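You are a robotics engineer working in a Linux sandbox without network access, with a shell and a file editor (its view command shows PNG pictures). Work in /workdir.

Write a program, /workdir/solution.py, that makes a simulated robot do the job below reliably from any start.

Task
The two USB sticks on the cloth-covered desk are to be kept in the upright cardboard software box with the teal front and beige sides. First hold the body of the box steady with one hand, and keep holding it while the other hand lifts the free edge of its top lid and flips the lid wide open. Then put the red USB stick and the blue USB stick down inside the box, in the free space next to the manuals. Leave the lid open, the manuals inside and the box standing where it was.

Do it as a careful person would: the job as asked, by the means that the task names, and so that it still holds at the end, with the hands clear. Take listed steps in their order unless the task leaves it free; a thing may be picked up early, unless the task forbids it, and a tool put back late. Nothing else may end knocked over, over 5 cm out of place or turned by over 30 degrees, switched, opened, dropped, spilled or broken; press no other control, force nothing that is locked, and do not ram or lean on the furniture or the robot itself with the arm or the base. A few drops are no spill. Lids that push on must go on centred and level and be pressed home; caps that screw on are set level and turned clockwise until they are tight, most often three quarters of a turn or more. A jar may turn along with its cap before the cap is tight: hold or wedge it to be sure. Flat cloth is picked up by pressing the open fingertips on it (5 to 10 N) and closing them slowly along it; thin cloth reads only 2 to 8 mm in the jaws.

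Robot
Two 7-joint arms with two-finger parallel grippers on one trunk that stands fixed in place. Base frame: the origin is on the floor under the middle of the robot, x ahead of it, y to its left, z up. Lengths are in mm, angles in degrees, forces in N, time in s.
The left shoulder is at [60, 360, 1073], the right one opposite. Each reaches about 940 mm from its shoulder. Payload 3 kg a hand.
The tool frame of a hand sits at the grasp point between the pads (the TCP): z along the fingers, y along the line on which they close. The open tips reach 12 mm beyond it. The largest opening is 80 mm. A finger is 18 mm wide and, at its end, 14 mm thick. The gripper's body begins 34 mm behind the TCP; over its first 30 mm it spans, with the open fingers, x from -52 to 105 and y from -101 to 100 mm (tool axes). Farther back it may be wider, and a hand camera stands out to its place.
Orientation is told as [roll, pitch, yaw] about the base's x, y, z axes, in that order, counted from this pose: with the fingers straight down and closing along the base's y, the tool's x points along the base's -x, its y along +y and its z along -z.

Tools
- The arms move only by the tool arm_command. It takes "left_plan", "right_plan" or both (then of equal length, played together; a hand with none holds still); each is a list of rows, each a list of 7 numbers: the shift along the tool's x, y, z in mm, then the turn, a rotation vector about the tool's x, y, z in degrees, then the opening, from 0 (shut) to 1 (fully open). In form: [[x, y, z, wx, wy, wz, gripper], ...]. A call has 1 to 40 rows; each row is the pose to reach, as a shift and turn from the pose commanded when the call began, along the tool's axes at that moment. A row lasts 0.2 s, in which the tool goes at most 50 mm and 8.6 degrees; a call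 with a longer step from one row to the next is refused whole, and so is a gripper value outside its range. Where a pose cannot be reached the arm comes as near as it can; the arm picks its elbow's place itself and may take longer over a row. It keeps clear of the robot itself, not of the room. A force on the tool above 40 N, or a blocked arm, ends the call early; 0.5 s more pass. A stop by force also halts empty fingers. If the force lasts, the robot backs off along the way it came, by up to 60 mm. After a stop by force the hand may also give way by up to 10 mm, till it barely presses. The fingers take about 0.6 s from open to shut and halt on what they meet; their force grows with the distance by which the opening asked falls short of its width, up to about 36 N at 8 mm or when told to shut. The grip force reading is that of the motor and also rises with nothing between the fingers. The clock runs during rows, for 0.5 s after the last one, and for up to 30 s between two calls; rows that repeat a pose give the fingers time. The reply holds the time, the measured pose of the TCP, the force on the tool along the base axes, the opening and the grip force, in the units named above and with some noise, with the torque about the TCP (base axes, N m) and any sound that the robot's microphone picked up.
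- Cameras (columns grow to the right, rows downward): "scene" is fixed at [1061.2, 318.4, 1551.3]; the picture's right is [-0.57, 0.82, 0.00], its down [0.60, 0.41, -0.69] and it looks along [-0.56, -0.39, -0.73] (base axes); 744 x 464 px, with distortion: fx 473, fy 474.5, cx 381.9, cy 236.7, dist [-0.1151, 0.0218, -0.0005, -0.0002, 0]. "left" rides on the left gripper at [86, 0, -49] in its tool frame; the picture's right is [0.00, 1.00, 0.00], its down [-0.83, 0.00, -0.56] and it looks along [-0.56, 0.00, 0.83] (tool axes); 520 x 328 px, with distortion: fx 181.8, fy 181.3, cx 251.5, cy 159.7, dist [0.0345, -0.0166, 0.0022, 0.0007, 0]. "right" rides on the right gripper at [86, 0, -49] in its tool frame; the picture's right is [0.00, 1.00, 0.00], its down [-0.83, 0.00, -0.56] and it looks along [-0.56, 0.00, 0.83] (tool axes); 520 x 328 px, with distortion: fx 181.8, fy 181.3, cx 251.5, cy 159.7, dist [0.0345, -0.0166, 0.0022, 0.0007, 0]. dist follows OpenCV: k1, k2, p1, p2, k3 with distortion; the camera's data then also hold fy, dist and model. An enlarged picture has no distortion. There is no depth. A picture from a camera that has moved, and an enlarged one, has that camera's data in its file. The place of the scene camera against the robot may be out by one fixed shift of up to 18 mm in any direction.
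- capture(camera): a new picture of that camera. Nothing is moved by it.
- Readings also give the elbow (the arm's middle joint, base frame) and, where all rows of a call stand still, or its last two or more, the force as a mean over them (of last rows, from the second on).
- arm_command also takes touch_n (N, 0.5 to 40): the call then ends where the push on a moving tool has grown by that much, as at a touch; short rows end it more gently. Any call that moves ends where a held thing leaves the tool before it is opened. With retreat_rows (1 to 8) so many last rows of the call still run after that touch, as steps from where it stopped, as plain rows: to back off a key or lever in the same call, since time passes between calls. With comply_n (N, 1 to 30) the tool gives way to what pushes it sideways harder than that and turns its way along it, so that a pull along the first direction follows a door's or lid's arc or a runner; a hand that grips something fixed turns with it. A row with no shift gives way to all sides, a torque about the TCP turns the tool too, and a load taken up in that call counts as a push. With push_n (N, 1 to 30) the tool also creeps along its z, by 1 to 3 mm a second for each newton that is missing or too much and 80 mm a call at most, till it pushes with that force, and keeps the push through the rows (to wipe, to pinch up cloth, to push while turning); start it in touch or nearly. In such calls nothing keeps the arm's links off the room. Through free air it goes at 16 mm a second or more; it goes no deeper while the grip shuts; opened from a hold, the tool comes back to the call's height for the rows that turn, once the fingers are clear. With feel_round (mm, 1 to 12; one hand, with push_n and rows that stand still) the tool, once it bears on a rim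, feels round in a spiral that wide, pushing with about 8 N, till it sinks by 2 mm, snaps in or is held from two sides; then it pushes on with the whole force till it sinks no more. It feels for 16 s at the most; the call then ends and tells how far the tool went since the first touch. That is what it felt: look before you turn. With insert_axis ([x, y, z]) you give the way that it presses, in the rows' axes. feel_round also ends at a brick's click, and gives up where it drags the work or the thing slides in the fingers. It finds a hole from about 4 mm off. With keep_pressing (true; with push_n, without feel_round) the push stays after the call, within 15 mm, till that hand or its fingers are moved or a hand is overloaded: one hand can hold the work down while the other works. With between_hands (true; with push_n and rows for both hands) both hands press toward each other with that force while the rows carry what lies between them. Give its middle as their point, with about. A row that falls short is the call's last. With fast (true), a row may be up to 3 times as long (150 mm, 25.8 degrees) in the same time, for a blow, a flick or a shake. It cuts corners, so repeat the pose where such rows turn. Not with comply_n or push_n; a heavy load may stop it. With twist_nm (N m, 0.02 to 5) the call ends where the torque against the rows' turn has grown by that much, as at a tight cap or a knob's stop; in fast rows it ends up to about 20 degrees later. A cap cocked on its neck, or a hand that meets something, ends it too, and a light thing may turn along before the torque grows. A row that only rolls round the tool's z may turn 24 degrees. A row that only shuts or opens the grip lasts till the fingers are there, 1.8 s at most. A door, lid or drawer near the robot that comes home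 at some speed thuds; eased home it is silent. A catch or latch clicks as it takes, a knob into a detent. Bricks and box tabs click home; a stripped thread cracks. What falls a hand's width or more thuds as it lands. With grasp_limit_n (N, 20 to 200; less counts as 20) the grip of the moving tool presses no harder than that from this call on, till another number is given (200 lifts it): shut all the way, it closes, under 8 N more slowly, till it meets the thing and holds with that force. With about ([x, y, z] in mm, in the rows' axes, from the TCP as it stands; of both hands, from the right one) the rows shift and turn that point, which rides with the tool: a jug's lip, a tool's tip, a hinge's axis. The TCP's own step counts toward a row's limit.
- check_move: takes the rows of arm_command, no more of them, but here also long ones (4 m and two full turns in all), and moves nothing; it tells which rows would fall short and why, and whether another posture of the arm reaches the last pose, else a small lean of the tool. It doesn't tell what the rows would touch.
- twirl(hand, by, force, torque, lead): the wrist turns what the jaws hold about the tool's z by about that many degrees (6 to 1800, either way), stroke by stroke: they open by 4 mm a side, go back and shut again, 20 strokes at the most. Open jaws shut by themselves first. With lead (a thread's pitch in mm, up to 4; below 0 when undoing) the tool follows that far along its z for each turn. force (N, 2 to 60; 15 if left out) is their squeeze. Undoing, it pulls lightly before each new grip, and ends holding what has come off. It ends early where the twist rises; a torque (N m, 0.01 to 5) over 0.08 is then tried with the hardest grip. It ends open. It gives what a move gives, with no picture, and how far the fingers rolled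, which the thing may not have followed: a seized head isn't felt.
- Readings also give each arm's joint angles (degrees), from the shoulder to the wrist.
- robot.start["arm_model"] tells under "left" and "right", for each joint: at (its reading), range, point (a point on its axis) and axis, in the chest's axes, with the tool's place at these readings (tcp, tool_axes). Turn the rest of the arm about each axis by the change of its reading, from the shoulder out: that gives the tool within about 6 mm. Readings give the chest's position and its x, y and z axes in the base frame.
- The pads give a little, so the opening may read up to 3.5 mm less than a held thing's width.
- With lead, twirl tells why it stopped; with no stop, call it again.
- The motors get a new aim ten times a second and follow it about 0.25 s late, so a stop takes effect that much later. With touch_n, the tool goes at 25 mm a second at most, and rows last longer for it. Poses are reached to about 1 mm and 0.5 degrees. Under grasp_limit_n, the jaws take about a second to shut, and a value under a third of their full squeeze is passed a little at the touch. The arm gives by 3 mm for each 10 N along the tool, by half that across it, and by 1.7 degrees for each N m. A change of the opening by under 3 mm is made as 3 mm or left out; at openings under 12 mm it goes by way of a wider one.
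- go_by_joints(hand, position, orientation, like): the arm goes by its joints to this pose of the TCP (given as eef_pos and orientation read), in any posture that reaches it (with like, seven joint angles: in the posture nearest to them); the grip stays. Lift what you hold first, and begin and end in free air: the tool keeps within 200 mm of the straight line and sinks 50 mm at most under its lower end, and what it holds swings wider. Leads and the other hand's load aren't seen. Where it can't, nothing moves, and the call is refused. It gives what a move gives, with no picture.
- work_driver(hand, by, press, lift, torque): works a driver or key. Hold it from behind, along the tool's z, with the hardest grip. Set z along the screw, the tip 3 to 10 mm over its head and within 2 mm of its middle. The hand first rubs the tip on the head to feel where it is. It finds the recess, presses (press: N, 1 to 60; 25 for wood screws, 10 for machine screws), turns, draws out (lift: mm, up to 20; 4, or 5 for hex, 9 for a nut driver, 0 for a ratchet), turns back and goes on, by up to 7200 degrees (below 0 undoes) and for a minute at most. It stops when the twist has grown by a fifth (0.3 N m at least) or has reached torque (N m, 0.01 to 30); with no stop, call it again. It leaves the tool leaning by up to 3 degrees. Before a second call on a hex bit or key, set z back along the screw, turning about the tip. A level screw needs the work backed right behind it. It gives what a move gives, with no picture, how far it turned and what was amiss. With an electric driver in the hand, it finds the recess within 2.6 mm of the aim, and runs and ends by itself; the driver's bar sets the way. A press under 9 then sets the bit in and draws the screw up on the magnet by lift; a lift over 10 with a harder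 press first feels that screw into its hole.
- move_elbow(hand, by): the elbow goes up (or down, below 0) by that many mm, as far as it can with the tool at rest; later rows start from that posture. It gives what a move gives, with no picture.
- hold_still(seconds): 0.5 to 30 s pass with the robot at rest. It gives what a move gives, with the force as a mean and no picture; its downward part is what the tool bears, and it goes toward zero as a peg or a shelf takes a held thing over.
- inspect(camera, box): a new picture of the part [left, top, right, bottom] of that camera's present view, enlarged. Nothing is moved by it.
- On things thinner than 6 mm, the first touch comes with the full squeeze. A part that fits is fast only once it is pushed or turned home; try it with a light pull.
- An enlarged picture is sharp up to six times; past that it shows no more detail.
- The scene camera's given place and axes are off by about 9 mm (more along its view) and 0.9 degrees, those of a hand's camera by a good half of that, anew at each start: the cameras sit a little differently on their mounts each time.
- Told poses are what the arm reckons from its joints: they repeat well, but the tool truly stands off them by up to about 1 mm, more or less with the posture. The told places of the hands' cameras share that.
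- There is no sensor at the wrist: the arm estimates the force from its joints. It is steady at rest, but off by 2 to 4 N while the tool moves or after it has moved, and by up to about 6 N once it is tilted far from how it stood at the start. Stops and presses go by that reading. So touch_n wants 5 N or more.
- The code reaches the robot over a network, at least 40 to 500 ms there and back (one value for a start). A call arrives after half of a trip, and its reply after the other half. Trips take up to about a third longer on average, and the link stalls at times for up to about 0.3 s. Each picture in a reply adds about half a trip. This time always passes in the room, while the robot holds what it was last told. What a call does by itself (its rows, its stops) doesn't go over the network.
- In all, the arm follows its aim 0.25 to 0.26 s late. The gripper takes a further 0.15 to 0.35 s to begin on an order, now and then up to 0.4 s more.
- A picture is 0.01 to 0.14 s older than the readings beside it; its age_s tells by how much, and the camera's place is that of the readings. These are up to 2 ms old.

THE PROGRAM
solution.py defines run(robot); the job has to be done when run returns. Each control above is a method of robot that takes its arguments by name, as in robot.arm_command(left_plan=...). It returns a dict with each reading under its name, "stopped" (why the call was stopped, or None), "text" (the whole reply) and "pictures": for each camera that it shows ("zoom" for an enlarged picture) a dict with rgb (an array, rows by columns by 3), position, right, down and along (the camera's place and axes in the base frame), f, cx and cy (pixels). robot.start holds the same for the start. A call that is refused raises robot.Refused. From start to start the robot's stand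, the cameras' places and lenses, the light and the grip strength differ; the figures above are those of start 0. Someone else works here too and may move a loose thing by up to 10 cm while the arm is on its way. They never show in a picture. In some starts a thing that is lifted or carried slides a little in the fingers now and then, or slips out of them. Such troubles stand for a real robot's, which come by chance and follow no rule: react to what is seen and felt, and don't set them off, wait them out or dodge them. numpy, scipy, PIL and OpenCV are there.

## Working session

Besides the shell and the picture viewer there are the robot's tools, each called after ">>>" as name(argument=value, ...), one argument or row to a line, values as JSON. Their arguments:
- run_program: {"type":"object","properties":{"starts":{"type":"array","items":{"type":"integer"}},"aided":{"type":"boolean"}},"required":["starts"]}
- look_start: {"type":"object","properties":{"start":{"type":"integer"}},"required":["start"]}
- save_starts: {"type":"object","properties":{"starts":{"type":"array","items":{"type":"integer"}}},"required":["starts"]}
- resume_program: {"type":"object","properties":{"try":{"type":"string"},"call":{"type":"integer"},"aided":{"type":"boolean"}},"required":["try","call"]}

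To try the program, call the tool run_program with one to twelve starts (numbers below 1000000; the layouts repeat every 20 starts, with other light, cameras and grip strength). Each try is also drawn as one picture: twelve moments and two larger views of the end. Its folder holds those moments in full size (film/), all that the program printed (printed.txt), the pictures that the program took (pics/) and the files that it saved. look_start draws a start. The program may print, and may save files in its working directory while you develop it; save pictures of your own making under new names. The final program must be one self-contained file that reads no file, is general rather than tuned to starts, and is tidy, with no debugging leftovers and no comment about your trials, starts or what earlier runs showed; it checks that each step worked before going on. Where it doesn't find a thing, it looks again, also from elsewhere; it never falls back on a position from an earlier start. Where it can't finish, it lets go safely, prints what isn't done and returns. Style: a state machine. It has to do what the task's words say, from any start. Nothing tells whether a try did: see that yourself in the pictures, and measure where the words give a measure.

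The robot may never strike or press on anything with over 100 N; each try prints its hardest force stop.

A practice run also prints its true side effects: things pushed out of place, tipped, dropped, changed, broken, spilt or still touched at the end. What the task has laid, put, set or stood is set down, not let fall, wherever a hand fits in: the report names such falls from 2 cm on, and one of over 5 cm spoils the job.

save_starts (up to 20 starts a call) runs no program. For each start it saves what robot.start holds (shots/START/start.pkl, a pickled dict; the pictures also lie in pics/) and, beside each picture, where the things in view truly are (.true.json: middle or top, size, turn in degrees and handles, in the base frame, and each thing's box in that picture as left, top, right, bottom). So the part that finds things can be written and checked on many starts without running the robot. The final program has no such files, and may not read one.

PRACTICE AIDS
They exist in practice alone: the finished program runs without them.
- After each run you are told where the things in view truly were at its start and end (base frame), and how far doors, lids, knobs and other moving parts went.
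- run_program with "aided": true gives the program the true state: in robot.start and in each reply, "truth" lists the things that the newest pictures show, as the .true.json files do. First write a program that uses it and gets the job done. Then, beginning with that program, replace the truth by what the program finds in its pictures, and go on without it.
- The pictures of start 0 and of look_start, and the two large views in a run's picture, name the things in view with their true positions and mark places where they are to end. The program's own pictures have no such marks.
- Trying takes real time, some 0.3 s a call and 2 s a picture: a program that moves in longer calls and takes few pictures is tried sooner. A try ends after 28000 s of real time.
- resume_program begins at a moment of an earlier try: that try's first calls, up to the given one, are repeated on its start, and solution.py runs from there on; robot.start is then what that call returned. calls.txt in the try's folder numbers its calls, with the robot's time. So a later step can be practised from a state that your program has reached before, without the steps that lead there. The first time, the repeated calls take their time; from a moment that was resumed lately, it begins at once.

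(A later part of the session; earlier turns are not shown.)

View /workdir/runs/037_start201/film.png

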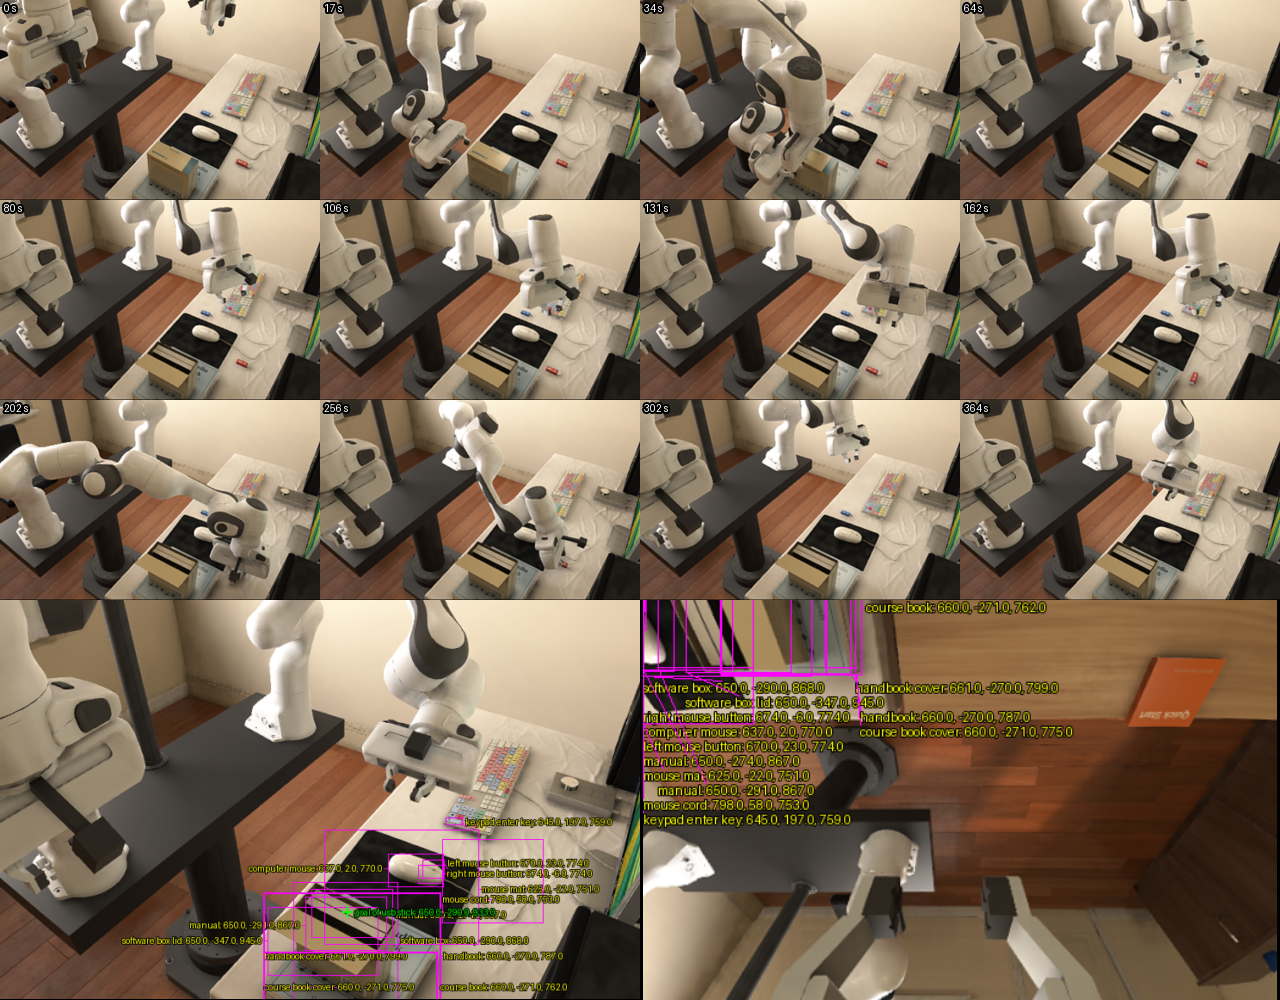

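```bash
cd /workdir && sed -n 420,860p solution.py
```

```text
def gap_floor(view, pose, gap):
    """The floor of the gap as a picture, one pixel to the millimetre."""
    along, across = np.arange(-58, 59), gap + np.arange(-6, 7)
    pixels = view.project(placed(pose, grid(along, across, [20 - BOX_HEIGHT]))[0])
    return sample(cv2.GaussianBlur(view.rgb, (0, 0), 1.5), pixels).reshape(len(along), len(across), 3)


def floor_change(before, after):
    """How much lighter, in any colour, some stick-sized part of the gap's floor has become."""
    light = np.median(after + 2) / np.median(before + 2)
    return ndimage.median_filter(after - light * ndimage.maximum_filter(before, (7, 7, 1)), (7, 4, 1)).max()


def box_points(pose, angle, gap):
    """Points all over the rim of the open box, the manuals and the lid."""
    length, width = np.linspace(-HALF_LENGTH, HALF_LENGTH, 29), np.linspace(-HALF_WIDTH, HALF_WIDTH, 13)
    rim = np.r_[grid(length, width[[0, -1]], [0]), grid(length[[0, -1]], width, [0])]
    manuals = grid(length, np.linspace(2 * gap + HALF_WIDTH, HALF_WIDTH, 8), [-6])
    lid = np.concatenate([np.linspace(*lid_corners(angle)[:2] * [0, 1, 1], 13) + x * X for x in length])
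    return placed(pose, np.r_[rim, manuals, lid])[0]


# ---------------------------------------------------------------- the sticks
# Only the coloured body is sought: the origin in its middle, x along it, y across its broad face.

STICK = np.array([20.7, 9.2, 5.0])       # half sizes of the body
PLUG = 12.0                              # the metal plug stands out this far at one end
ROUNDING = 2.0
PINCH = np.array([0.0, 0.0, 7.0])        # where the pads press on it, in tool axes
HUES = {"red": (1, -1, 0), "blue": (-1, 0, 1)}
ATTITUDES = {"flat": np.eye(3), "on edge": turn(X, 90), "upright": turn(Z, 90) @ turn(Y, 90)}


@dataclass(frozen=True)
class Stick:
    """A stick at rest; the yaw of its pose is that of its longer side as seen from above."""
    pose: np.ndarray
    attitude: str
    lean: tuple = (0, 0)                 # about the x and y of its pose

    centre = property(lambda self: self.pose[:3])
    upright = property(lambda self: self.attitude == "upright")
    propped = property(lambda self: not self.upright and abs(self.lean[1]) > 12)
    half_sizes = property(lambda self: np.abs(ATTITUDES[self.attitude]) @ STICK)
    extent = property(lambda self: np.abs(ATTITUDES[self.attitude]) @ (STICK + PLUG * X))
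    ground = property(lambda self: self.pose[2] - self.half_sizes[2])
    top = property(lambda self: self.pose[2] + self.half_sizes[2])

    def frame(self):
        return self.centre, turn(Z, self.pose[3]) @ turn([*self.lean, 0], 1) @ ATTITUDES[self.attitude]

    def covers(self, points):
        return np.all(np.abs(local(self.pose, points)) < self.extent + [6, 6, 12], 1)

    def top_points(self):
        return placed(self.pose, grid(np.linspace(-1, 1, 15), [-1, 0, 1], [1]) * self.extent)[0]


def stick_outline(centre, axes, view, about_centre, about_axes, grazing=0.27):
    """The outline of the rounded body; which edges form it is settled at the pose "about".

    A face that is seen at a slope under grazing mirrors its surroundings and shows no colour.
    """
    core = STICK - ROUNDING
    eye = (view.eye - about_centre) @ about_axes
    facing = unit(eye)
    edges = []
    for (a, b, c), i, j in product(((0, 1, 2), (1, 2, 0), (2, 0, 1)), (-1, 1), (-1, 1)):
        if (i * facing[b] > grazing) != (j * facing[c] > grazing):
            edge = np.array([-core, core])
            edge[:, b], edge[:, c] = i * core[b], j * core[c]
            if a == 1 and grazing < j * facing[c] < 0.8:
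                edge[:, b] = 0           # the plug may hide the far half of this end
            outward = unit(np.cross(edge[1] - edge[0], eye - edge[0]))
            edges.append(edge + ROUNDING * outward * np.sign(outward @ edge[0]))
    return centre + np.array(edges) @ axes.T


def silhouette(view, colour, point):
    """The view reduced to the stick's hue, without the print that a stick at that point would show."""
    brush = np.ones((2 * int(1.6 * view.scale_at(point)) + 1,) * 2)
    hue = np.float32(HUES[colour])
    pure, bright = (cv2.morphologyEx(image @ hue, cv2.MORPH_CLOSE, brush) for image in (view.log, view.soft))
    plain = copy(view)
    plain.soft = 100 + np.dstack([60 * np.clip(pure, -0.2, 0.8), 1.5 * bright])
    return plain


def stick_likeness(views, colour, attitude):
    """A score, up to 1 for each view, of how much the views look like the stick resting at given poses."""
    length, width, height = np.abs(ATTITUDES[attitude]) @ STICK
    inside = grid(np.linspace(3 - length, length - 3, 7), [2.5 - width, 0, width - 2.5], [height - 1.5])
    beside = grid(np.linspace(-length, length, 5), [-width - 5.5, width + 5.5], [max(height - 9, 0)])
    beyond = grid([-length - 5.5, length + 5.5], [-4, 4], [max(height - 9, 0)])
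    maps = [view.match(colour) for view in views]

    def score(poses):
        total = np.zeros(len(poses))
        for view, seen in zip(views, maps):
            on, side, end = (sample(seen, view.project(placed(poses, p))) for p in (inside, beside, beyond))
            ends = np.minimum(on[:, :6].mean(1), on[:, -6:].mean(1))
            shown = view.shows(view.project(poses[:, :3]))
            total += np.maximum((on.mean(1) + ends) / 2 - side.mean(1) - end.mean(1), -0.1) - 0.1 * shown
        return total

    return score


def search_stick(views, colour, grounds):
    """Where the stick may rest on a ground at one of those heights, as (score, stick), the likeliest first."""
    scores = {attitude: stick_likeness(views, colour, attitude) for attitude in ATTITUDES}
    found = []
    for view in views:
        mask = cv2.morphologyEx((view.match(colour) > 0.4).astype(np.uint8), cv2.MORPH_CLOSE, np.ones((3, 3)))
        for blob, (attitude, score) in product(blobs(mask, 12), scores.items()):
            flat = view.at_height(blob, grounds.mean())[:, :2]
            long = np.linalg.eigh(np.cov(flat.T))[1][:, 1]
            half_height = np.abs(ATTITUDES[attitude][2]) @ STICK
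            tops = np.array([view.at_height(blob.mean(0), ground + 2 * half_height - 5) for ground in grounds])
            guesses = np.c_[tops[:, :2], grounds + half_height, np.full(len(grounds), bearing(long))]
            values = score(guesses)
            if values.max() > 0.1:
                pose, value = climb(score, guesses[values.argmax()], [2, 2, 3, 12], rounds=4, count=100)
                found.append((value, Stick(pose, attitude)))
    return sorted(found, key=lambda f: -f[0])


def measure_stick(views, colour, guess):
    """The stick by its outline near the guess, and the share of the outline that fits.

    It is taken to lean as the guess does, unless another lean fits much better.
    """
    def stick(values):
        return Stick(values[:4], guess.attitude, tuple(values[4:]))

    def fit(lean=(0, 0), **options):
        def model(values, view, about):
            return stick_outline(*stick(values).frame(), view, *stick(about).frame(), **options)

        start = np.r_[guess.pose, np.add(guess.lean, lean)]
        values, share = fit_edges(plain, model, start, np.r_[5, 5, 8, 10, np.where(lean, 5, 0.01)], reaches)
        return stick(values), (share - 0.1 * any(lean) / len(views)) * (np.linalg.norm(values[:3] - guess.centre) < 35)

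    plain = [silhouette(view, colour, guess.centre) for view in views]
    reaches = np.maximum(np.array([7, 4, 2, 1.3]) * views[0].scale_at(guess.centre), 2)
    usual = fit()
    if usual[1] > 0.85:
        return usual
    leans = np.array([(0, 15), (15, 0), (30, 0)] if guess.upright else [(0, 15), (0, 37.5)])
    return max(usual, fit(grazing=0.1), fit(grazing=0.5), *map(fit, [*-leans, *leans]), key=lambda found: found[1])


def confirm_stick(view, colour, guess):
    """The stick near the guess, if a close view shows its outline there; else None."""
    guesses = [guess] if guess.upright else [Stick(guess.pose, "flat"), Stick(guess.pose, "on edge")]
    stick, share = max((measure_stick([view], colour, one) for one in guesses), key=lambda found: found[1])
    return stick if share > 0.7 else None


def settle_stick(views, colour, sighting, grounds):
    """How and where the stick rests, by close views of the place where it was sighted; None if it is not there."""
    for score, guess in search_stick(views, colour, grounds):
        if score > 0.35 * len(views) and apart(guess.centre, sighting.centre) < 40:
            pose = np.r_[guess.centre, (guess.pose[3] + 90) % 180 - 90]
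            stick, share = measure_stick(views, colour, replace(guess, pose=pose))
            return stick if share > 0.5 else None
    return None


def measure_held(view, colour, hand_pose, last):
    """How the stick sits in the fingers, as its centre and axes in tool axes; None if it is not seen there."""
    point, axes = hand_pose
    centre, body = last

    def held(values):
        pivot = turn(Y, values[3])
        return pivot @ (centre + values[:3] - PINCH) + PINCH, pivot @ body

    def model(values, view, about):
        (now, now_axes), (then, then_axes) = held(values), held(about)
        return stick_outline(point + axes @ now, axes @ now_axes, view, point + axes @ then, axes @ then_axes)

    def fit(slide, pivot):
        start, spread = [*slide * body[:, 0], pivot], np.array([3, 2, 3, 3 if pivot else 0.1])
        return fit_edges([plain], model, start, spread, (24, 14, 7, 4, 3))

    # The camera sees a small pivot poorly, so one is only accepted where no slide explains the picture.
    plain = silhouette(view, colour, point)
    best = fit(0, 0)
    for pivots in ([0], [-12, 12, -25, 25, -40, 40]):
        if best[1] < 0.65:
            best = max(best, *(fit(*start) for start in product((0, -7, 7), pivots)), key=lambda found: found[1])
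    return held(best[0]) if best[1] > 0.5 else None


# ---------------------------------------------------------------- obstacles

def raised_points(views, rows, ground):
    """Points of whatever stands on the ground, by how details shift between views; only the upper rows are used."""
    below = [20 - ground, -500, -300, -200, -140, -100, -70, -40, -20, -10]
    levels = ground + np.r_[below, np.arange(-4, 64, 4), np.arange(64, 140, 8)]
    details = [view.soft / (cv2.GaussianBlur(view.soft, (0, 0), 6).mean(-1, keepdims=True) + 25) for view in views]
    details = [detail - cv2.GaussianBlur(detail, (0, 0), 3) for detail in details]
    pixels = grid(np.arange(rows), np.arange(60, views[0].size[0] - 60))[:, ::-1].reshape(rows, -1, 2)
    clouds = []
    for view, detail in zip(views, details):
        rays, own = view.ray(pixels), sample(detail, pixels)
        fall = rays / np.minimum(rays[..., 2:], -0.1)
        costs = np.zeros((len(levels), *pixels.shape[:2]))
        for cost, level in zip(costs, levels):
            for other, image in zip(views, details):
                if other is not view:
                    seen = other.project(view.eye + fall * (level - view.eye[2]))
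                    cost += cv2.GaussianBlur(np.abs(sample(image, seen) - own).mean(-1), (0, 0), 1.5) / (len(views) - 1)
                    cost += 9 * ~(other.shows(seen, 3) & (seen[..., 1] < rows))
        least, height = costs.min(0), levels[costs.argmin(0)]
        flat = costs[levels <= ground + 4].min(0)
        rival = np.where(np.abs(levels[:, None, None] - height) > 16, costs, 9).min(0)
        texture = cv2.GaussianBlur(np.abs(own).mean(-1), (0, 0), 1)
        sure = (least < 0.6 * np.minimum(np.minimum(flat, rival), texture)) & (flat - least > 0.008)
        sure &= (costs[levels == ground][0] < 4) & (height >= ground + 12) & (height < levels[-1])
        slope = np.hypot(*np.linalg.norm(np.gradient(sample(view.soft, pixels), axis=(0, 1)), axis=-1))
        sure &= slope > 0.6 * cv2.dilate(slope, np.ones((9, 9)))
        clouds.append((view.eye + fall * (height[..., None] - view.eye[2]))[sure])
    confirmed = [cloud[KDTree(np.vstack(clouds[:i] + clouds[i + 1:])).query(cloud)[0] < 5]
                 for i, cloud in enumerate(clouds)]
    return np.unique(np.round(np.vstack(confirmed) / 3), axis=0) * 3


def mouse_points(views, ground):
    """Points all over the mouse, which has too few details to match: a pale oval on a dark mat in every view."""
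    ovals = []
    for view in views:
        pale = view.soft.min(-1)
        solid = cv2.morphologyEx(np.uint8(pale > 0.5 * np.percentile(pale, 80)), cv2.MORPH_OPEN,
                                 cv2.getStructuringElement(cv2.MORPH_ELLIPSE, (13, 13)))
        patches = [view.at_height(blob, ground + 14)[:, :2] for blob in blobs(solid, 400)]
        sizes = [4 * np.sqrt(np.linalg.eigvalsh(np.cov(patch.T))) for patch in patches]
        ovals.append([patch for patch, size in zip(patches, sizes) if np.allclose(size, (65, 118), atol=20)])
    for patches in product(*ovals):
        if np.ptp([patch.mean(0) for patch in patches], axis=0).max() < 15:
            points = np.unique(np.round(patches[0] / 4), axis=0) * 4
            points = points[np.all([KDTree(patch).query(points)[0] < 1.5 for patch in patches], 0)]
            offsets = points - points.mean(0)
            outward = np.sum(offsets @ np.linalg.inv(4 * np.cov(offsets.T)) * offsets, 1)
            return np.c_[points, ground + 14 + 24 * np.sqrt(np.maximum(1 - outward, 0))]
    return np.empty((0, 3))


CAMERA_CORNER = np.array([112, 0, -46])  # the camera's foremost edge, in tool axes


def hand_parts(opening):
    """The hand as cuboids in tool axes, each by two opposite corners."""
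    finger = np.array([[(-9.5, 0, -5), (9.5, 14, 12)], [(-10.5, 0, -13), (10.5, 20, -5)],
                       [(-10.5, 0, -34), (10.5, 26, -13)]])
    body = [[(-21, -102, -110), (21, 102, -34)], [(-30, -50, -110), (30, 50, -55)], [(-53, -18, -82), (-21, 18, -42)],
            [(21, -8, -98), (90, 8, -62)], [(74, -18, -84), (112, 18, -46)],
            [(-35, -110, -160), (35, 110, -100)], [(-46, -46, -260), (46, 46, -108)]]
    finger = finger + Y * opening / 2
    return np.concatenate([finger, finger * [1, -1, 1], body])


def headroom(obstacles, pose, opening, margin):
    """How far the hand can sink from the pose until it comes within the margin of an obstacle.

    It is below 0 if the pose is too low. Only the fingers may come closer than 3 mm.
    """
    point, axes = pose
    parts = hand_parts(opening)
    margin = np.where(parts[:, :1, 2:] < -34, max(margin, 3), margin)
    up = np.where(np.abs(axes[2]) < 1e-6, 1e-6, axes[2])
    middle = (parts.mean(1)[:, None] - (obstacles - point) @ axes) / up
    half = (np.ptp(parts, axis=1)[:, None] / 2 + margin) / np.abs(up)
    enter, leave = (middle - half).max(-1), (middle + half).min(-1)
    return enter[enter < leave].min(initial=1000)


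# ---------------------------------------------------------------- the robot

class Trouble(Exception):
    """A step did not go as planned."""


def require(condition, otherwise):
    if not condition:
        raise Trouble(otherwise)


class Arm:
    """The kinematics and the bulk of one arm."""

    SEEDS = [*((15, 50, 10, 80, forearm, 40, wrist) for forearm in (-50, 55) for wrist in (-130, -40, 50)),
             (78, 79, -78, 98, 12, 68, 95)]

    def __init__(self, start, side):
        model = start["arm_model"][side]
        chest, origin = np.transpose(start["chest axes"]), np.array(start["chest position"])
        self.rest, (self.low, self.high) = np.array(model["at"]), np.transpose(model["range"])
        self.pivots, self.hinges = model["point"] @ chest.T + origin, unit(model["axis"] @ chest.T)
        self.tcp, self.tool = chest @ model["tcp"] + origin, chest @ np.transpose(model["tool_axes"])
        self.mirror = 1 if side == "left" else -1

    def forward(self, joints):
        """The tool's pose, and a point and the direction of each joint's axis."""
        steps = Rotation.from_rotvec(self.hinges * (joints - self.rest)[:, None], degrees=True).as_matrix()
        axes, shift, pivots, hinges = np.eye(3), np.zeros(3), [], []
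        for pivot, hinge, step in zip(self.pivots, self.hinges, steps):
            pivots.append(axes @ pivot + shift)
            hinges.append(axes @ hinge)
            shift, axes = shift + axes @ (pivot - step @ pivot), axes @ step
        return axes @ self.tcp + shift, axes @ self.tool, np.array(pivots), np.array(hinges)

    def inverse(self, pose, seed, centring=20):
        """Joints near the seed that reach the pose, drawn away from their limits; or None."""
        joints = np.array(seed, float)
        for count in range(70):
            point, axes, pivots, hinges = self.forward(joints)
            error = np.r_[pose[0] - point, 300 * Rotation.from_matrix(pose[1] @ axes.T).as_rotvec()]
            pull = centring * (count < 35)
            if np.linalg.norm(error) < 0.5 and not pull:
                return joints
            jacobian = np.vstack([np.cross(hinges, point - pivots).T, 300 * hinges.T])
            damped = jacobian.T @ np.linalg.inv(jacobian @ jacobian.T + 25 * np.eye(6))
            outward = ((2 * joints - self.low - self.high) / (self.high - self.low)) ** 5
            step = np.degrees(damped @ error) - pull * (np.eye(7) - damped @ jacobian) @ outward
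            joints = np.clip(joints + step * 15 / max(np.abs(step).max(), 15), self.low + 5, self.high - 5)
        return None

    def within_reach(self, pose):
        point, z = pose[0], pose[1][:, 2]
        flange = point - 207 * z - self.pivots[0]
        return np.hypot(flange @ z, np.linalg.norm(np.cross(flange, z)) - 88) < 716

    def drawn_in(self, pose):
        """The pose, moved level toward the shoulder as far as it takes to reach it."""
        point, axes = pose
        inward = unit((self.pivots[0] - point) * [1, 1, 0])
        while not self.within_reach((point, axes)):
            point = point + 2 * inward
        return point, axes

    def clears(self, joints, obstacles, ground):
        """Whether forearm and wrist, taken as balls, stay off the obstacles and well above the ground."""
        point, axes, pivots, hinges = self.forward(joints)
        wrist, forearm, aside = pivots[5], -self.mirror * hinges[4], -self.mirror * hinges[5]
        centres, radii = map(np.array, zip(
            (pivots[3], 75), (wrist - 300 * forearm, 62), (wrist - 200 * forearm, 62),
            (wrist - 100 * forearm + 85 * aside, 40), (wrist + 75 * aside, 56), (wrist, 56),
            (point - 252 * axes[:, 2], 50), (point - 207 * axes[:, 2], 52)))
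        gaps = centres[:, None] - obstacles
        gaps[..., 2] = np.maximum(gaps[..., 2], 0)
        nearest = np.linalg.norm(gaps, axis=-1).min(1, initial=1000)
        return np.all(np.minimum(nearest, centres[:, 2] - ground - 50) > radii + 8)

    def follow(self, poses, joints, obstacles, ground):
        """The joints once the arm has gone straight through the poses; None if it cannot, or would touch something."""
        for pose in between(poses, 50, 12):
            joints = None if joints is None else self.inverse(pose, joints, centring=0)
            if joints is None or not self.clears(joints, obstacles, ground):
                return None
        return joints

    def posture(self, poses, seeds, obstacles, ground):
        """Joints for the first pose from which the arm can go on through the others; or None."""
        if all(map(self.within_reach, poses)):
            for seed in seeds:
                joints = self.follow(poses[::-1], self.inverse(poses[-1], seed), obstacles, ground)
                if joints is not None:
                    return joints
        return None


class Link:
    """Calls to the robot, and the newest readings."""

    def __init__(self, robot):
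        self.robot, self.readings = robot, robot.start

    def call(self, name, **arguments):
        try:
            reply = getattr(self.robot, name)(**arguments)
        except self.robot.Refused as refusal:
            raise Trouble(f"{name} was refused: {refusal}") from refusal
        if "left_eef_pos" in reply:
            self.readings = reply
        return reply

    def capture(self, camera):
        return self.call("capture", camera=camera)["pictures"][camera]


class Hand:
    """One arm with its gripper and its camera."""

    def __init__(self, link, side):
        self.link, self.side, self.arm = link, side, Arm(link.robot.start, side)
        self.asked_opening = self.opening
        self.camera, self.cast = None, np.zeros(3)       # a view in tool axes, and its colour cast

    point = property(lambda self: np.array(self.link.readings[f"{self.side}_eef_pos"]))
    axes = property(lambda self: matrix_of(self.link.readings[f"{self.side}_orientation"]))
    pose = property(lambda self: (self.point, self.axes))
    opening = property(lambda self: self.link.readings[f"{self.side}_opening"])
    joints = property(lambda self: np.array(self.link.readings[f"{self.side}_joint angles"]))

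    def calibrate(self, picture):
        """Settles where the camera sits on the hand; tells whether it saw the fingers well."""
        view = View(picture)
        place, share = camera_place(view, *self.pose, self.opening)
        view.eye = place if share > 0.5 else (view.eye - self.point) @ self.axes
        view.axes = self.axes.T @ view.axes
        self.camera = view
        return share > 0.5

    def look(self, target=None, span=None):
        """A new view: all of it, or a part round the target that is about span wide there."""
        if target is None:
            picture = self.link.capture(self.side)
        else:
            target, size = (target - self.point) @ self.axes, self.camera.size
            half = size / 2 * np.clip(span * self.camera.scale_at(target) / size[0], 0.17, 1)
            middle = np.clip(self.camera.project(target), half, size - half)
            box = np.round(np.r_[middle - half, middle + half]).astype(int).tolist()
            picture = self.link.call("inspect", camera=self.side, box=box)["pictures"]["zoom"]
        return View(picture, self.point + self.axes @ self.camera.eye)

    def send(self, path, command="arm_command", **options):
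        (point, axes), grip = self.pose, min(self.asked_opening / 80, 1)
        rows = [[*(p - point) @ axes, *Rotation.from_matrix(axes.T @ a).as_rotvec(degrees=True), grip] for p, a in path]
        return self.link.call(command, **{f"{self.side}_plan": np.array(rows).tolist()}, **options)

    def reaches(self, poses):
        """Whether the arm can go straight through the poses without a change of posture."""
        return "every row is in reach" in self.send(between([self.pose, *poses], 400, 30)[1:], "check_move")["text"]

    def move(self, *poses, step=40, **options):
        """Goes straight through the poses; gives why it was stopped, or None."""
        path = between([self.pose, *poses], step, 7.5)[1:]
        for first in range(0, len(path), 40):
            stopped = self.send(path[first:first + 40], **options)["stopped"]
```

>>> run_program(
  starts=[206,207,208,209,210,211],
  aided=false,
)

```text
start 206: the program ran to its end; ended at 533 s after 256 calls; force stops 0; side effects: none; picture: runs/038_start206/film.png
truly, at the start (base frame, mm): software box middle [700.0, -239.0, 868.0], turned 180.0 degrees; software box lid middle [700.0, -239.0, 937.0], turned to -0.0 degrees (shut 0.0, open 170.0); usb stick middle [865.0, 0.0, 755.0], turned -90.0 degrees; usb stick middle [625.0, 180.0, 755.0], turned -90.0 degrees
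truly, at the end (base frame, mm): software box middle [700.0, -238.0, 868.0], turned 180.0 degrees; software box lid middle [700.0, -295.0, 945.0], turned to 164.1 degrees (shut 0.0, open 170.0); usb stick middle [723.0, -259.0, 831.0], turned 179.0 degrees; usb stick middle [674.0, -255.0, 831.0], turned 0.0 degrees; right mouse button middle [713.0, 44.0, 774.0], slid to -0.0 (shut 0.0, open 1.0); computer mouse middle [677.0, 55.0, 770.0], turned -84.0 degrees; left mouse button middle [710.0, 74.0, 774.0], slid to -0.0 (shut 0.0, open 1.0); manual middle [700.0, -222.0, 867.0], turned 180.0 degrees; mouse mat middle [663.0, 32.0, 751.0], turned -90.0 degrees; manual middle [700.0, -238.0, 867.0], turned 180.0 degrees; handbook cover middle [711.0, -220.0, 799.0], turned to -0.0 degrees (shut 0.0, open 175.0); handbook middle [710.0, -220.0, 787.0], turned -91.0 degrees; course book cover middle [710.0, -221.0, 775.0], turned to -0.0 degrees (shut 0.0, open 175.0); mouse cord middle [844.0, 109.0, 753.0]; course book middle [710.0, -221.0, 762.0], turned -91.0 degrees; keypad enter key middle [695.0, 247.0, 759.0], slid to -0.0 (shut 0.0, open 2.0)
truly, parts that move: software box lid turns from 0 (shut) to 170 (open) degrees: -0 at the start, -0 to 164.1 on the way, 164.1 at the end; handbook cover turns from 0 (shut) to 175 (open) degrees: -0 at the start, -0 to -0 on the way, -0 at the end; right mouse button slides from 0 (shut) to 1 (open) mm: -0 at the start, -0 to -0 on the way, -0 at the end; scroll wheel turns from 0 (shut) to 360 (open) degrees: -0 at the start, -0 to -0 on the way, -0 at the end; left mouse button slides from 0 (shut) to 1 (open) mm: -0 at the start, -0 to -0 on the way, -0 at the end; keypad enter key slides from 0 (shut) to 2 (open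) mm: -0 at the start, -0 to -0 on the way, -0 at the end; keypad dot key slides from 0 (shut) to 2 (open) mm: -0 at the start, -0 to -0 on the way, -0 at the end; keypad plus key slides from 0 (shut) to 2 (open) mm: -0 at the start, -0 to -0 on the way, -0 at the end
carry: stopped in row 13 (left hand): the held thing left the tool; the commanded pose is now the measured one
insert: stopped in row 6 (left hand): the held thing left the tool; the commanded pose is now the measured one
Done: the lid is open and both sticks are in the box.

start 207: the program ran to its end; ended at 201 s after 131 calls; force stops 0; side effects: none; picture: runs/038_start207/film.png
truly, at the start (base frame, mm): software box middle [650.0, -289.0, 868.0], turned 180.0 degrees; software box lid middle [650.0, -289.0, 937.0], turned to -0.0 degrees (shut 0.0, open 170.0); usb stick middle [815.0, -50.0, 755.0], turned -90.0 degrees; usb stick middle [575.0, 130.0, 755.0], turned -90.0 degrees; handbook cover middle [661.0, -270.0, 799.0], turned to -0.0 degrees (shut 0.0, open 175.0); handbook middle [660.0, -270.0, 787.0], turned -91.0 degrees; course book middle [660.0, -271.0, 762.0], turned -91.0 degrees
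truly, at the end (base frame, mm): software box middle [650.0, -290.0, 868.0], turned 180.0 degrees; software box lid middle [650.0, -346.0, 946.0], turned to 163.6 degrees (shut 0.0, open 170.0); usb stick middle [674.0, -306.0, 831.0], turned 0.0 degrees; usb stick middle [624.0, -306.0, 831.0], turned 0.0 degrees; right mouse button middle [663.0, -6.0, 774.0], slid to -0.0 (shut 0.0, open 1.0); computer mouse middle [627.0, 5.0, 770.0], turned -84.0 degrees; left mouse button middle [660.0, 24.0, 774.0], slid to -0.0 (shut 0.0, open 1.0); manual middle [650.0, -273.0, 867.0], turned 180.0 degrees; mouse mat middle [613.0, -18.0, 751.0], turned -90.0 degrees; manual middle [650.0, -290.0, 867.0], turned 180.0 degrees; handbook cover middle [661.0, -270.0, 799.0], turned to -0.0 degrees (shut 0.0, open 175.0); handbook middle [660.0, -270.0, 787.0], turned -91.0 degrees; course book cover middle [660.0, -271.0, 775.0], turned to -0.0 degrees (shut 0.0, open 175.0); course book middle [660.0, -271.0, 762.0], turned -91.0 degrees; mouse cord middle [794.0, 59.0, 753.0]; keypad enter key middle [645.0, 197.0, 759.0], slid to -0.0 (shut 0.0, open 2.0)
truly, parts that move: software box lid turns from 0 (shut) to 170 (open) degrees: -0 at the start, -0 to 163.6 on the way, 163.6 at the end; handbook cover turns from 0 (shut) to 175 (open) degrees: -0 at the start, -0 to -0 on the way, -0 at the end; right mouse button slides from 0 (shut) to 1 (open) mm: -0 at the start, -0 to -0 on the way, -0 at the end; scroll wheel turns from 0 (shut) to 360 (open) degrees: -0 at the start, -0 to -0 on the way, -0 at the end; left mouse button slides from 0 (shut) to 1 (open) mm: -0 at the start, -0 to -0 on the way, -0 at the end; keypad enter key slides from 0 (shut) to 2 (open) mm: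 -0 at the start, -0 to -0 on the way, -0 at the end; keypad dot key slides from 0 (shut) to 2 (open) mm: -0 at the start, -0 to -0 on the way, -0 at the end; keypad plus key slides from 0 (shut) to 2 (open) mm: -0 at the start, -0 to -0 on the way, -0 at the end
Done: the lid is open and both sticks are in the box.

start 208: the program ran to its end; ended at 294 s after 159 calls; force stops 0; side effects: none; picture: runs/038_start208/film.png
truly, at the start (base frame, mm): software box middle [650.0, -239.0, 868.0], turned 180.0 degrees; software box lid middle [650.0, -239.0, 937.0], turned to -0.0 degrees (shut 0.0, open 170.0); usb stick middle [815.0, 0.0, 755.0], turned -90.0 degrees; usb stick middle [575.0, 180.0, 755.0], turned -90.0 degrees
truly, at the end (base frame, mm): software box middle [650.0, -239.0, 868.0], turned 180.0 degrees; software box lid middle [650.0, -296.0, 945.0], turned to 163.8 degrees (shut 0.0, open 170.0); usb stick middle [640.0, -251.0, 813.0], turned -43.0 degrees; usb stick middle [629.0, -259.0, 838.0], turned -5.0 degrees; right mouse button middle [663.0, 44.0, 774.0], slid to -0.0 (shut 0.0, open 1.0); computer mouse middle [627.0, 55.0, 770.0], turned -84.0 degrees; left mouse button middle [660.0, 74.0, 774.0], slid to -0.0 (shut 0.0, open 1.0); manual middle [650.0, -223.0, 867.0], turned 180.0 degrees; mouse mat middle [613.0, 32.0, 751.0], turned -90.0 degrees; manual middle [650.0, -239.0, 867.0], turned 180.0 degrees; handbook cover middle [661.0, -220.0, 799.0], turned to -0.0 degrees (shut 0.0, open 175.0); handbook middle [660.0, -220.0, 787.0], turned -91.0 degrees; course book cover middle [660.0, -221.0, 775.0], turned to -0.0 degrees (shut 0.0, open 175.0); course book middle [660.0, -221.0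, 762.0], turned -91.0 degrees; mouse cord middle [794.0, 109.0, 753.0]; keypad enter key middle [645.0, 247.0, 759.0], slid to -0.0 (shut 0.0, open 2.0)
truly, parts that move: software box lid turns from 0 (shut) to 170 (open) degrees: -0 at the start, -0 to 163.8 on the way, 163.8 at the end; handbook cover turns from 0 (shut) to 175 (open) degrees: -0 at the start, -0 to -0 on the way, -0 at the end; right mouse button slides from 0 (shut) to 1 (open) mm: -0 at the start, -0 to -0 on the way, -0 at the end; left mouse button slides from 0 (shut) to 1 (open) mm: -0 at the start, -0 to -0 on the way, -0 at the end; keypad enter key slides from 0 (shut) to 2 (open) mm: -0 at the start, -0 to -0 on the way, -0 at the end; keypad dot key slides from 0 (shut) to 2 (open) mm: -0 at the start, -0 to -0 on the way, -0 at the end; keypad plus key slides from 0 (shut) to 2 (open) mm: -0 at the start, -0 to -0 on the way, -0 at the end; keypad three key slides from 0 (shut) to 2 (open) mm: -0 at the start, -0 to -0 on the way, -0 at the end
carry: stopped in row 3 (left hand): the held thing left the tool; the commanded pose is now the measured one
Done: the lid is open and both sticks are in the box.

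start 209: the program ran to its end; ended at 202 s after 130 calls; force stops 0; side effects: none; picture: runs/038_start209/film.png
truly, at the start (base frame, mm): software box middle [700.0, -239.0, 868.0], turned 180.0 degrees; software box lid middle [700.0, -239.0, 937.0], turned to -0.0 degrees (shut 0.0, open 170.0); usb stick middle [865.0, 0.0, 755.0], turned -90.0 degrees; usb stick middle [625.0, 180.0, 755.0], turned -90.0 degrees
truly, at the end (base frame, mm): software box middle [700.0, -240.0, 868.0], turned -180.0 degrees; software box lid middle [700.0, -297.0, 945.0], turned to 163.9 degrees (shut 0.0, open 170.0); usb stick middle [700.0, -257.0, 813.0], turned -122.0 degrees; usb stick middle [741.0, -258.0, 824.0], turned -6.0 degrees; right mouse button middle [713.0, 44.0, 774.0], slid to -0.0 (shut 0.0, open 1.0); computer mouse middle [677.0, 55.0, 770.0], turned -84.0 degrees; left mouse button middle [710.0, 74.0, 774.0], slid to -0.0 (shut 0.0, open 1.0); manual middle [700.0, -224.0, 867.0], turned -180.0 degrees; mouse mat middle [663.0, 32.0, 751.0], turned -90.0 degrees; manual middle [700.0, -240.0, 867.0], turned -180.0 degrees; handbook cover middle [711.0, -220.0, 799.0], turned to -0.0 degrees (shut 0.0, open 175.0); handbook middle [710.0, -220.0, 787.0], turned -91.0 degrees; course book cover middle [710.0, -221.0, 775.0], turned to -0.0 degrees (shut 0.0, open 175.0); course book middle [710.0, -221.0, 762.0], turned -91.0 degrees; mouse cord middle [844.0, 109.0, 753.0]; keypad enter key middle [695.0, 247.0, 759.0], slid to -0.0 (shut 0.0, open 2.0)
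truly, parts that move: software box lid turns from 0 (shut) to 170 (open) degrees: -0 at the start, -0 to 163.9 on the way, 163.9 at the end; handbook cover turns from 0 (shut) to 175 (open) degrees: -0 at the start, -0 to -0 on the way, -0 at the end; right mouse button slides from 0 (shut) to 1 (open) mm: -0 at the start, -0 to -0 on the way, -0 at the end; scroll wheel turns from 0 (shut) to 360 (open) degrees: -0 at the start, -0 to -0 on the way, -0 at the end; left mouse button slides from 0 (shut) to 1 (open) mm: -0 at the start, -0 to -0 on the way, -0 at the end; keypad enter key slides from 0 (shut) to 2 (open) mm: -0 at the start, -0 to -0 on the way, -0 at the end; keypad dot key slides from 0 (shut) to 2 (open) mm: -0 at the start, -0 to -0 on the way, -0 at the end; keypad plus key slides from 0 (shut) to 2 (open) mm: -0 at the start, -0 to -0 on the way, -0 at the end
Done: the lid is open and both sticks are in the box.

start 210: the program ran to its end; ended at 345 s after 197 calls; force stops 0; side effects: none; picture: runs/038_start210/film.png
truly, at the start (base frame, mm): software box middle [650.0, -289.0, 868.0], turned 180.0 degrees; software box lid middle [650.0, -289.0, 937.0], turned to -0.0 degrees (shut 0.0, open 170.0); usb stick middle [815.0, -50.0, 755.0], turned -90.0 degrees; usb stick middle [575.0, 130.0, 755.0], turned -90.0 degrees
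truly, at the end (base frame, mm): software box middle [649.0, -289.0, 868.0], turned 180.0 degrees; software box lid middle [649.0, -345.0, 946.0], turned to 163.4 degrees (shut 0.0, open 170.0); usb stick middle [637.0, -307.0, 813.0], turned 85.0 degrees; usb stick middle [600.0, -301.0, 835.0], turned 0.0 degrees; right mouse button middle [663.0, -6.0, 774.0], slid to -0.0 (shut 0.0, open 1.0); computer mouse middle [627.0, 5.0, 770.0], turned -84.0 degrees; left mouse button middle [660.0, 24.0, 774.0], slid to -0.0 (shut 0.0, open 1.0); mouse mat middle [613.0, -18.0, 751.0], turned -90.0 degrees; manual middle [649.0, -272.0, 867.0], turned 180.0 degrees; manual middle [649.0, -289.0, 867.0], turned 180.0 degrees; handbook cover middle [661.0, -270.0, 799.0], turned to -0.0 degrees (shut 0.0, open 175.0); handbook middle [660.0, -270.0, 787.0], turned -91.0 degrees; course book cover middle [660.0, -271.0, 775.0], turned to -0.0 degrees (shut 0.0, open 175.0); course book middle [660.0, -271.0, 762.0], turned -91.0 degrees; mouse cord middle [794.0, 58.0, 753.0]; keypad enter key middle [645.0, 197.0, 759.0], slid to -0.0 (shut 0.0, open 2.0)
truly, parts that move: software box lid turns from 0 (shut) to 170 (open) degrees: -0 at the start, -0 to 163.4 on the way, 163.4 at the end; handbook cover turns from 0 (shut) to 175 (open) degrees: -0 at the start, -0 to -0 on the way, -0 at the end; right mouse button slides from 0 (shut) to 1 (open) mm: -0 at the start, -0 to -0 on the way, -0 at the end; left mouse button slides from 0 (shut) to 1 (open) mm: -0 at the start, -0 to -0 on the way, -0 at the end; keypad enter key slides from 0 (shut) to 2 (open) mm: -0 at the start, -0 to -0 on the way, -0 at the end; keypad dot key slides from 0 (shut) to 2 (open) mm: -0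 at the start, -0 to -0 on the way, -0 at the end; keypad plus key slides from 0 (shut) to 2 (open) mm: -0 at the start, -0 to -0 on the way, -0 at the end; keypad three key slides from 0 (shut) to 2 (open) mm: -0 at the start, -0 to -0 on the way, -0 at the end
pick: the red stick is no longer where it was
Done: the lid is open and both sticks are in the box.

start 211: the program ran to its end; ended at 206 s after 130 calls; force stops 0; side effects: none; picture: runs/038_start211/film.png
truly, at the start (base frame, mm): software box middle [650.0, -239.0, 868.0], turned 180.0 degrees; software box lid middle [650.0, -239.0, 937.0], turned to -0.0 degrees (shut 0.0, open 170.0); usb stick middle [815.0, 0.0, 755.0], turned -90.0 degrees; usb stick middle [575.0, 180.0, 755.0], turned -90.0 degrees
truly, at the end (base frame, mm): software box middle [650.0, -239.0, 868.0], turned 180.0 degrees; software box lid middle [650.0, -296.0, 946.0], turned to 163.4 degrees (shut 0.0, open 170.0); usb stick middle [674.0, -256.0, 831.0], turned -1.0 degrees; usb stick middle [624.0, -254.0, 831.0], turned -1.0 degrees; right mouse button middle [663.0, 44.0, 774.0], slid to -0.0 (shut 0.0, open 1.0); computer mouse middle [627.0, 55.0, 770.0], turned -84.0 degrees; left mouse button middle [660.0, 74.0, 774.0], slid to -0.0 (shut 0.0, open 1.0); manual middle [650.0, -222.0, 867.0], turned 179.0 degrees; mouse mat middle [613.0, 32.0, 751.0], turned -90.0 degrees; manual middle [650.0, -239.0, 867.0], turned 180.0 degrees; handbook cover middle [661.0, -220.0, 799.0], turned to -0.0 degrees (shut 0.0, open 175.0); handbook middle [660.0, -220.0, 787.0], turned -91.0 degrees; course book cover middle [660.0, -221.0, 775.0], turned to -0.0 degrees (shut 0.0, open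 175.0); course book middle [660.0, -221.0, 762.0], turned -91.0 degrees; mouse cord middle [794.0, 109.0, 753.0]; keypad enter key middle [645.0, 247.0, 759.0], slid to -0.0 (shut 0.0, open 2.0)
truly, parts that move: software box lid turns from 0 (shut) to 170 (open) degrees: -0 at the start, -0 to 163.4 on the way, 163.4 at the end; handbook cover turns from 0 (shut) to 175 (open) degrees: -0 at the start, -0 to -0 on the way, -0 at the end; right mouse button slides from 0 (shut) to 1 (open) mm: -0 at the start, -0 to -0 on the way, -0 at the end; left mouse button slides from 0 (shut) to 1 (open) mm: -0 at the start, -0 to -0 on the way, -0 at the end; keypad enter key slides from 0 (shut) to 2 (open) mm: -0 at the start, -0 to -0 on the way, -0 at the end; keypad dot key slides from 0 (shut) to 2 (open) mm: -0 at the start, -0 to -0 on the way, -0 at the end; keypad plus key slides from 0 (shut) to 2 (open) mm: -0 at the start, -0 to -0 on the way, -0 at the end; keypad three key slides from 0 (shut) to 2 (open) mm: -0 at the start, -0 to -0 on the way, -0 at the end
Done: the lid is open and both sticks are in the box.
```

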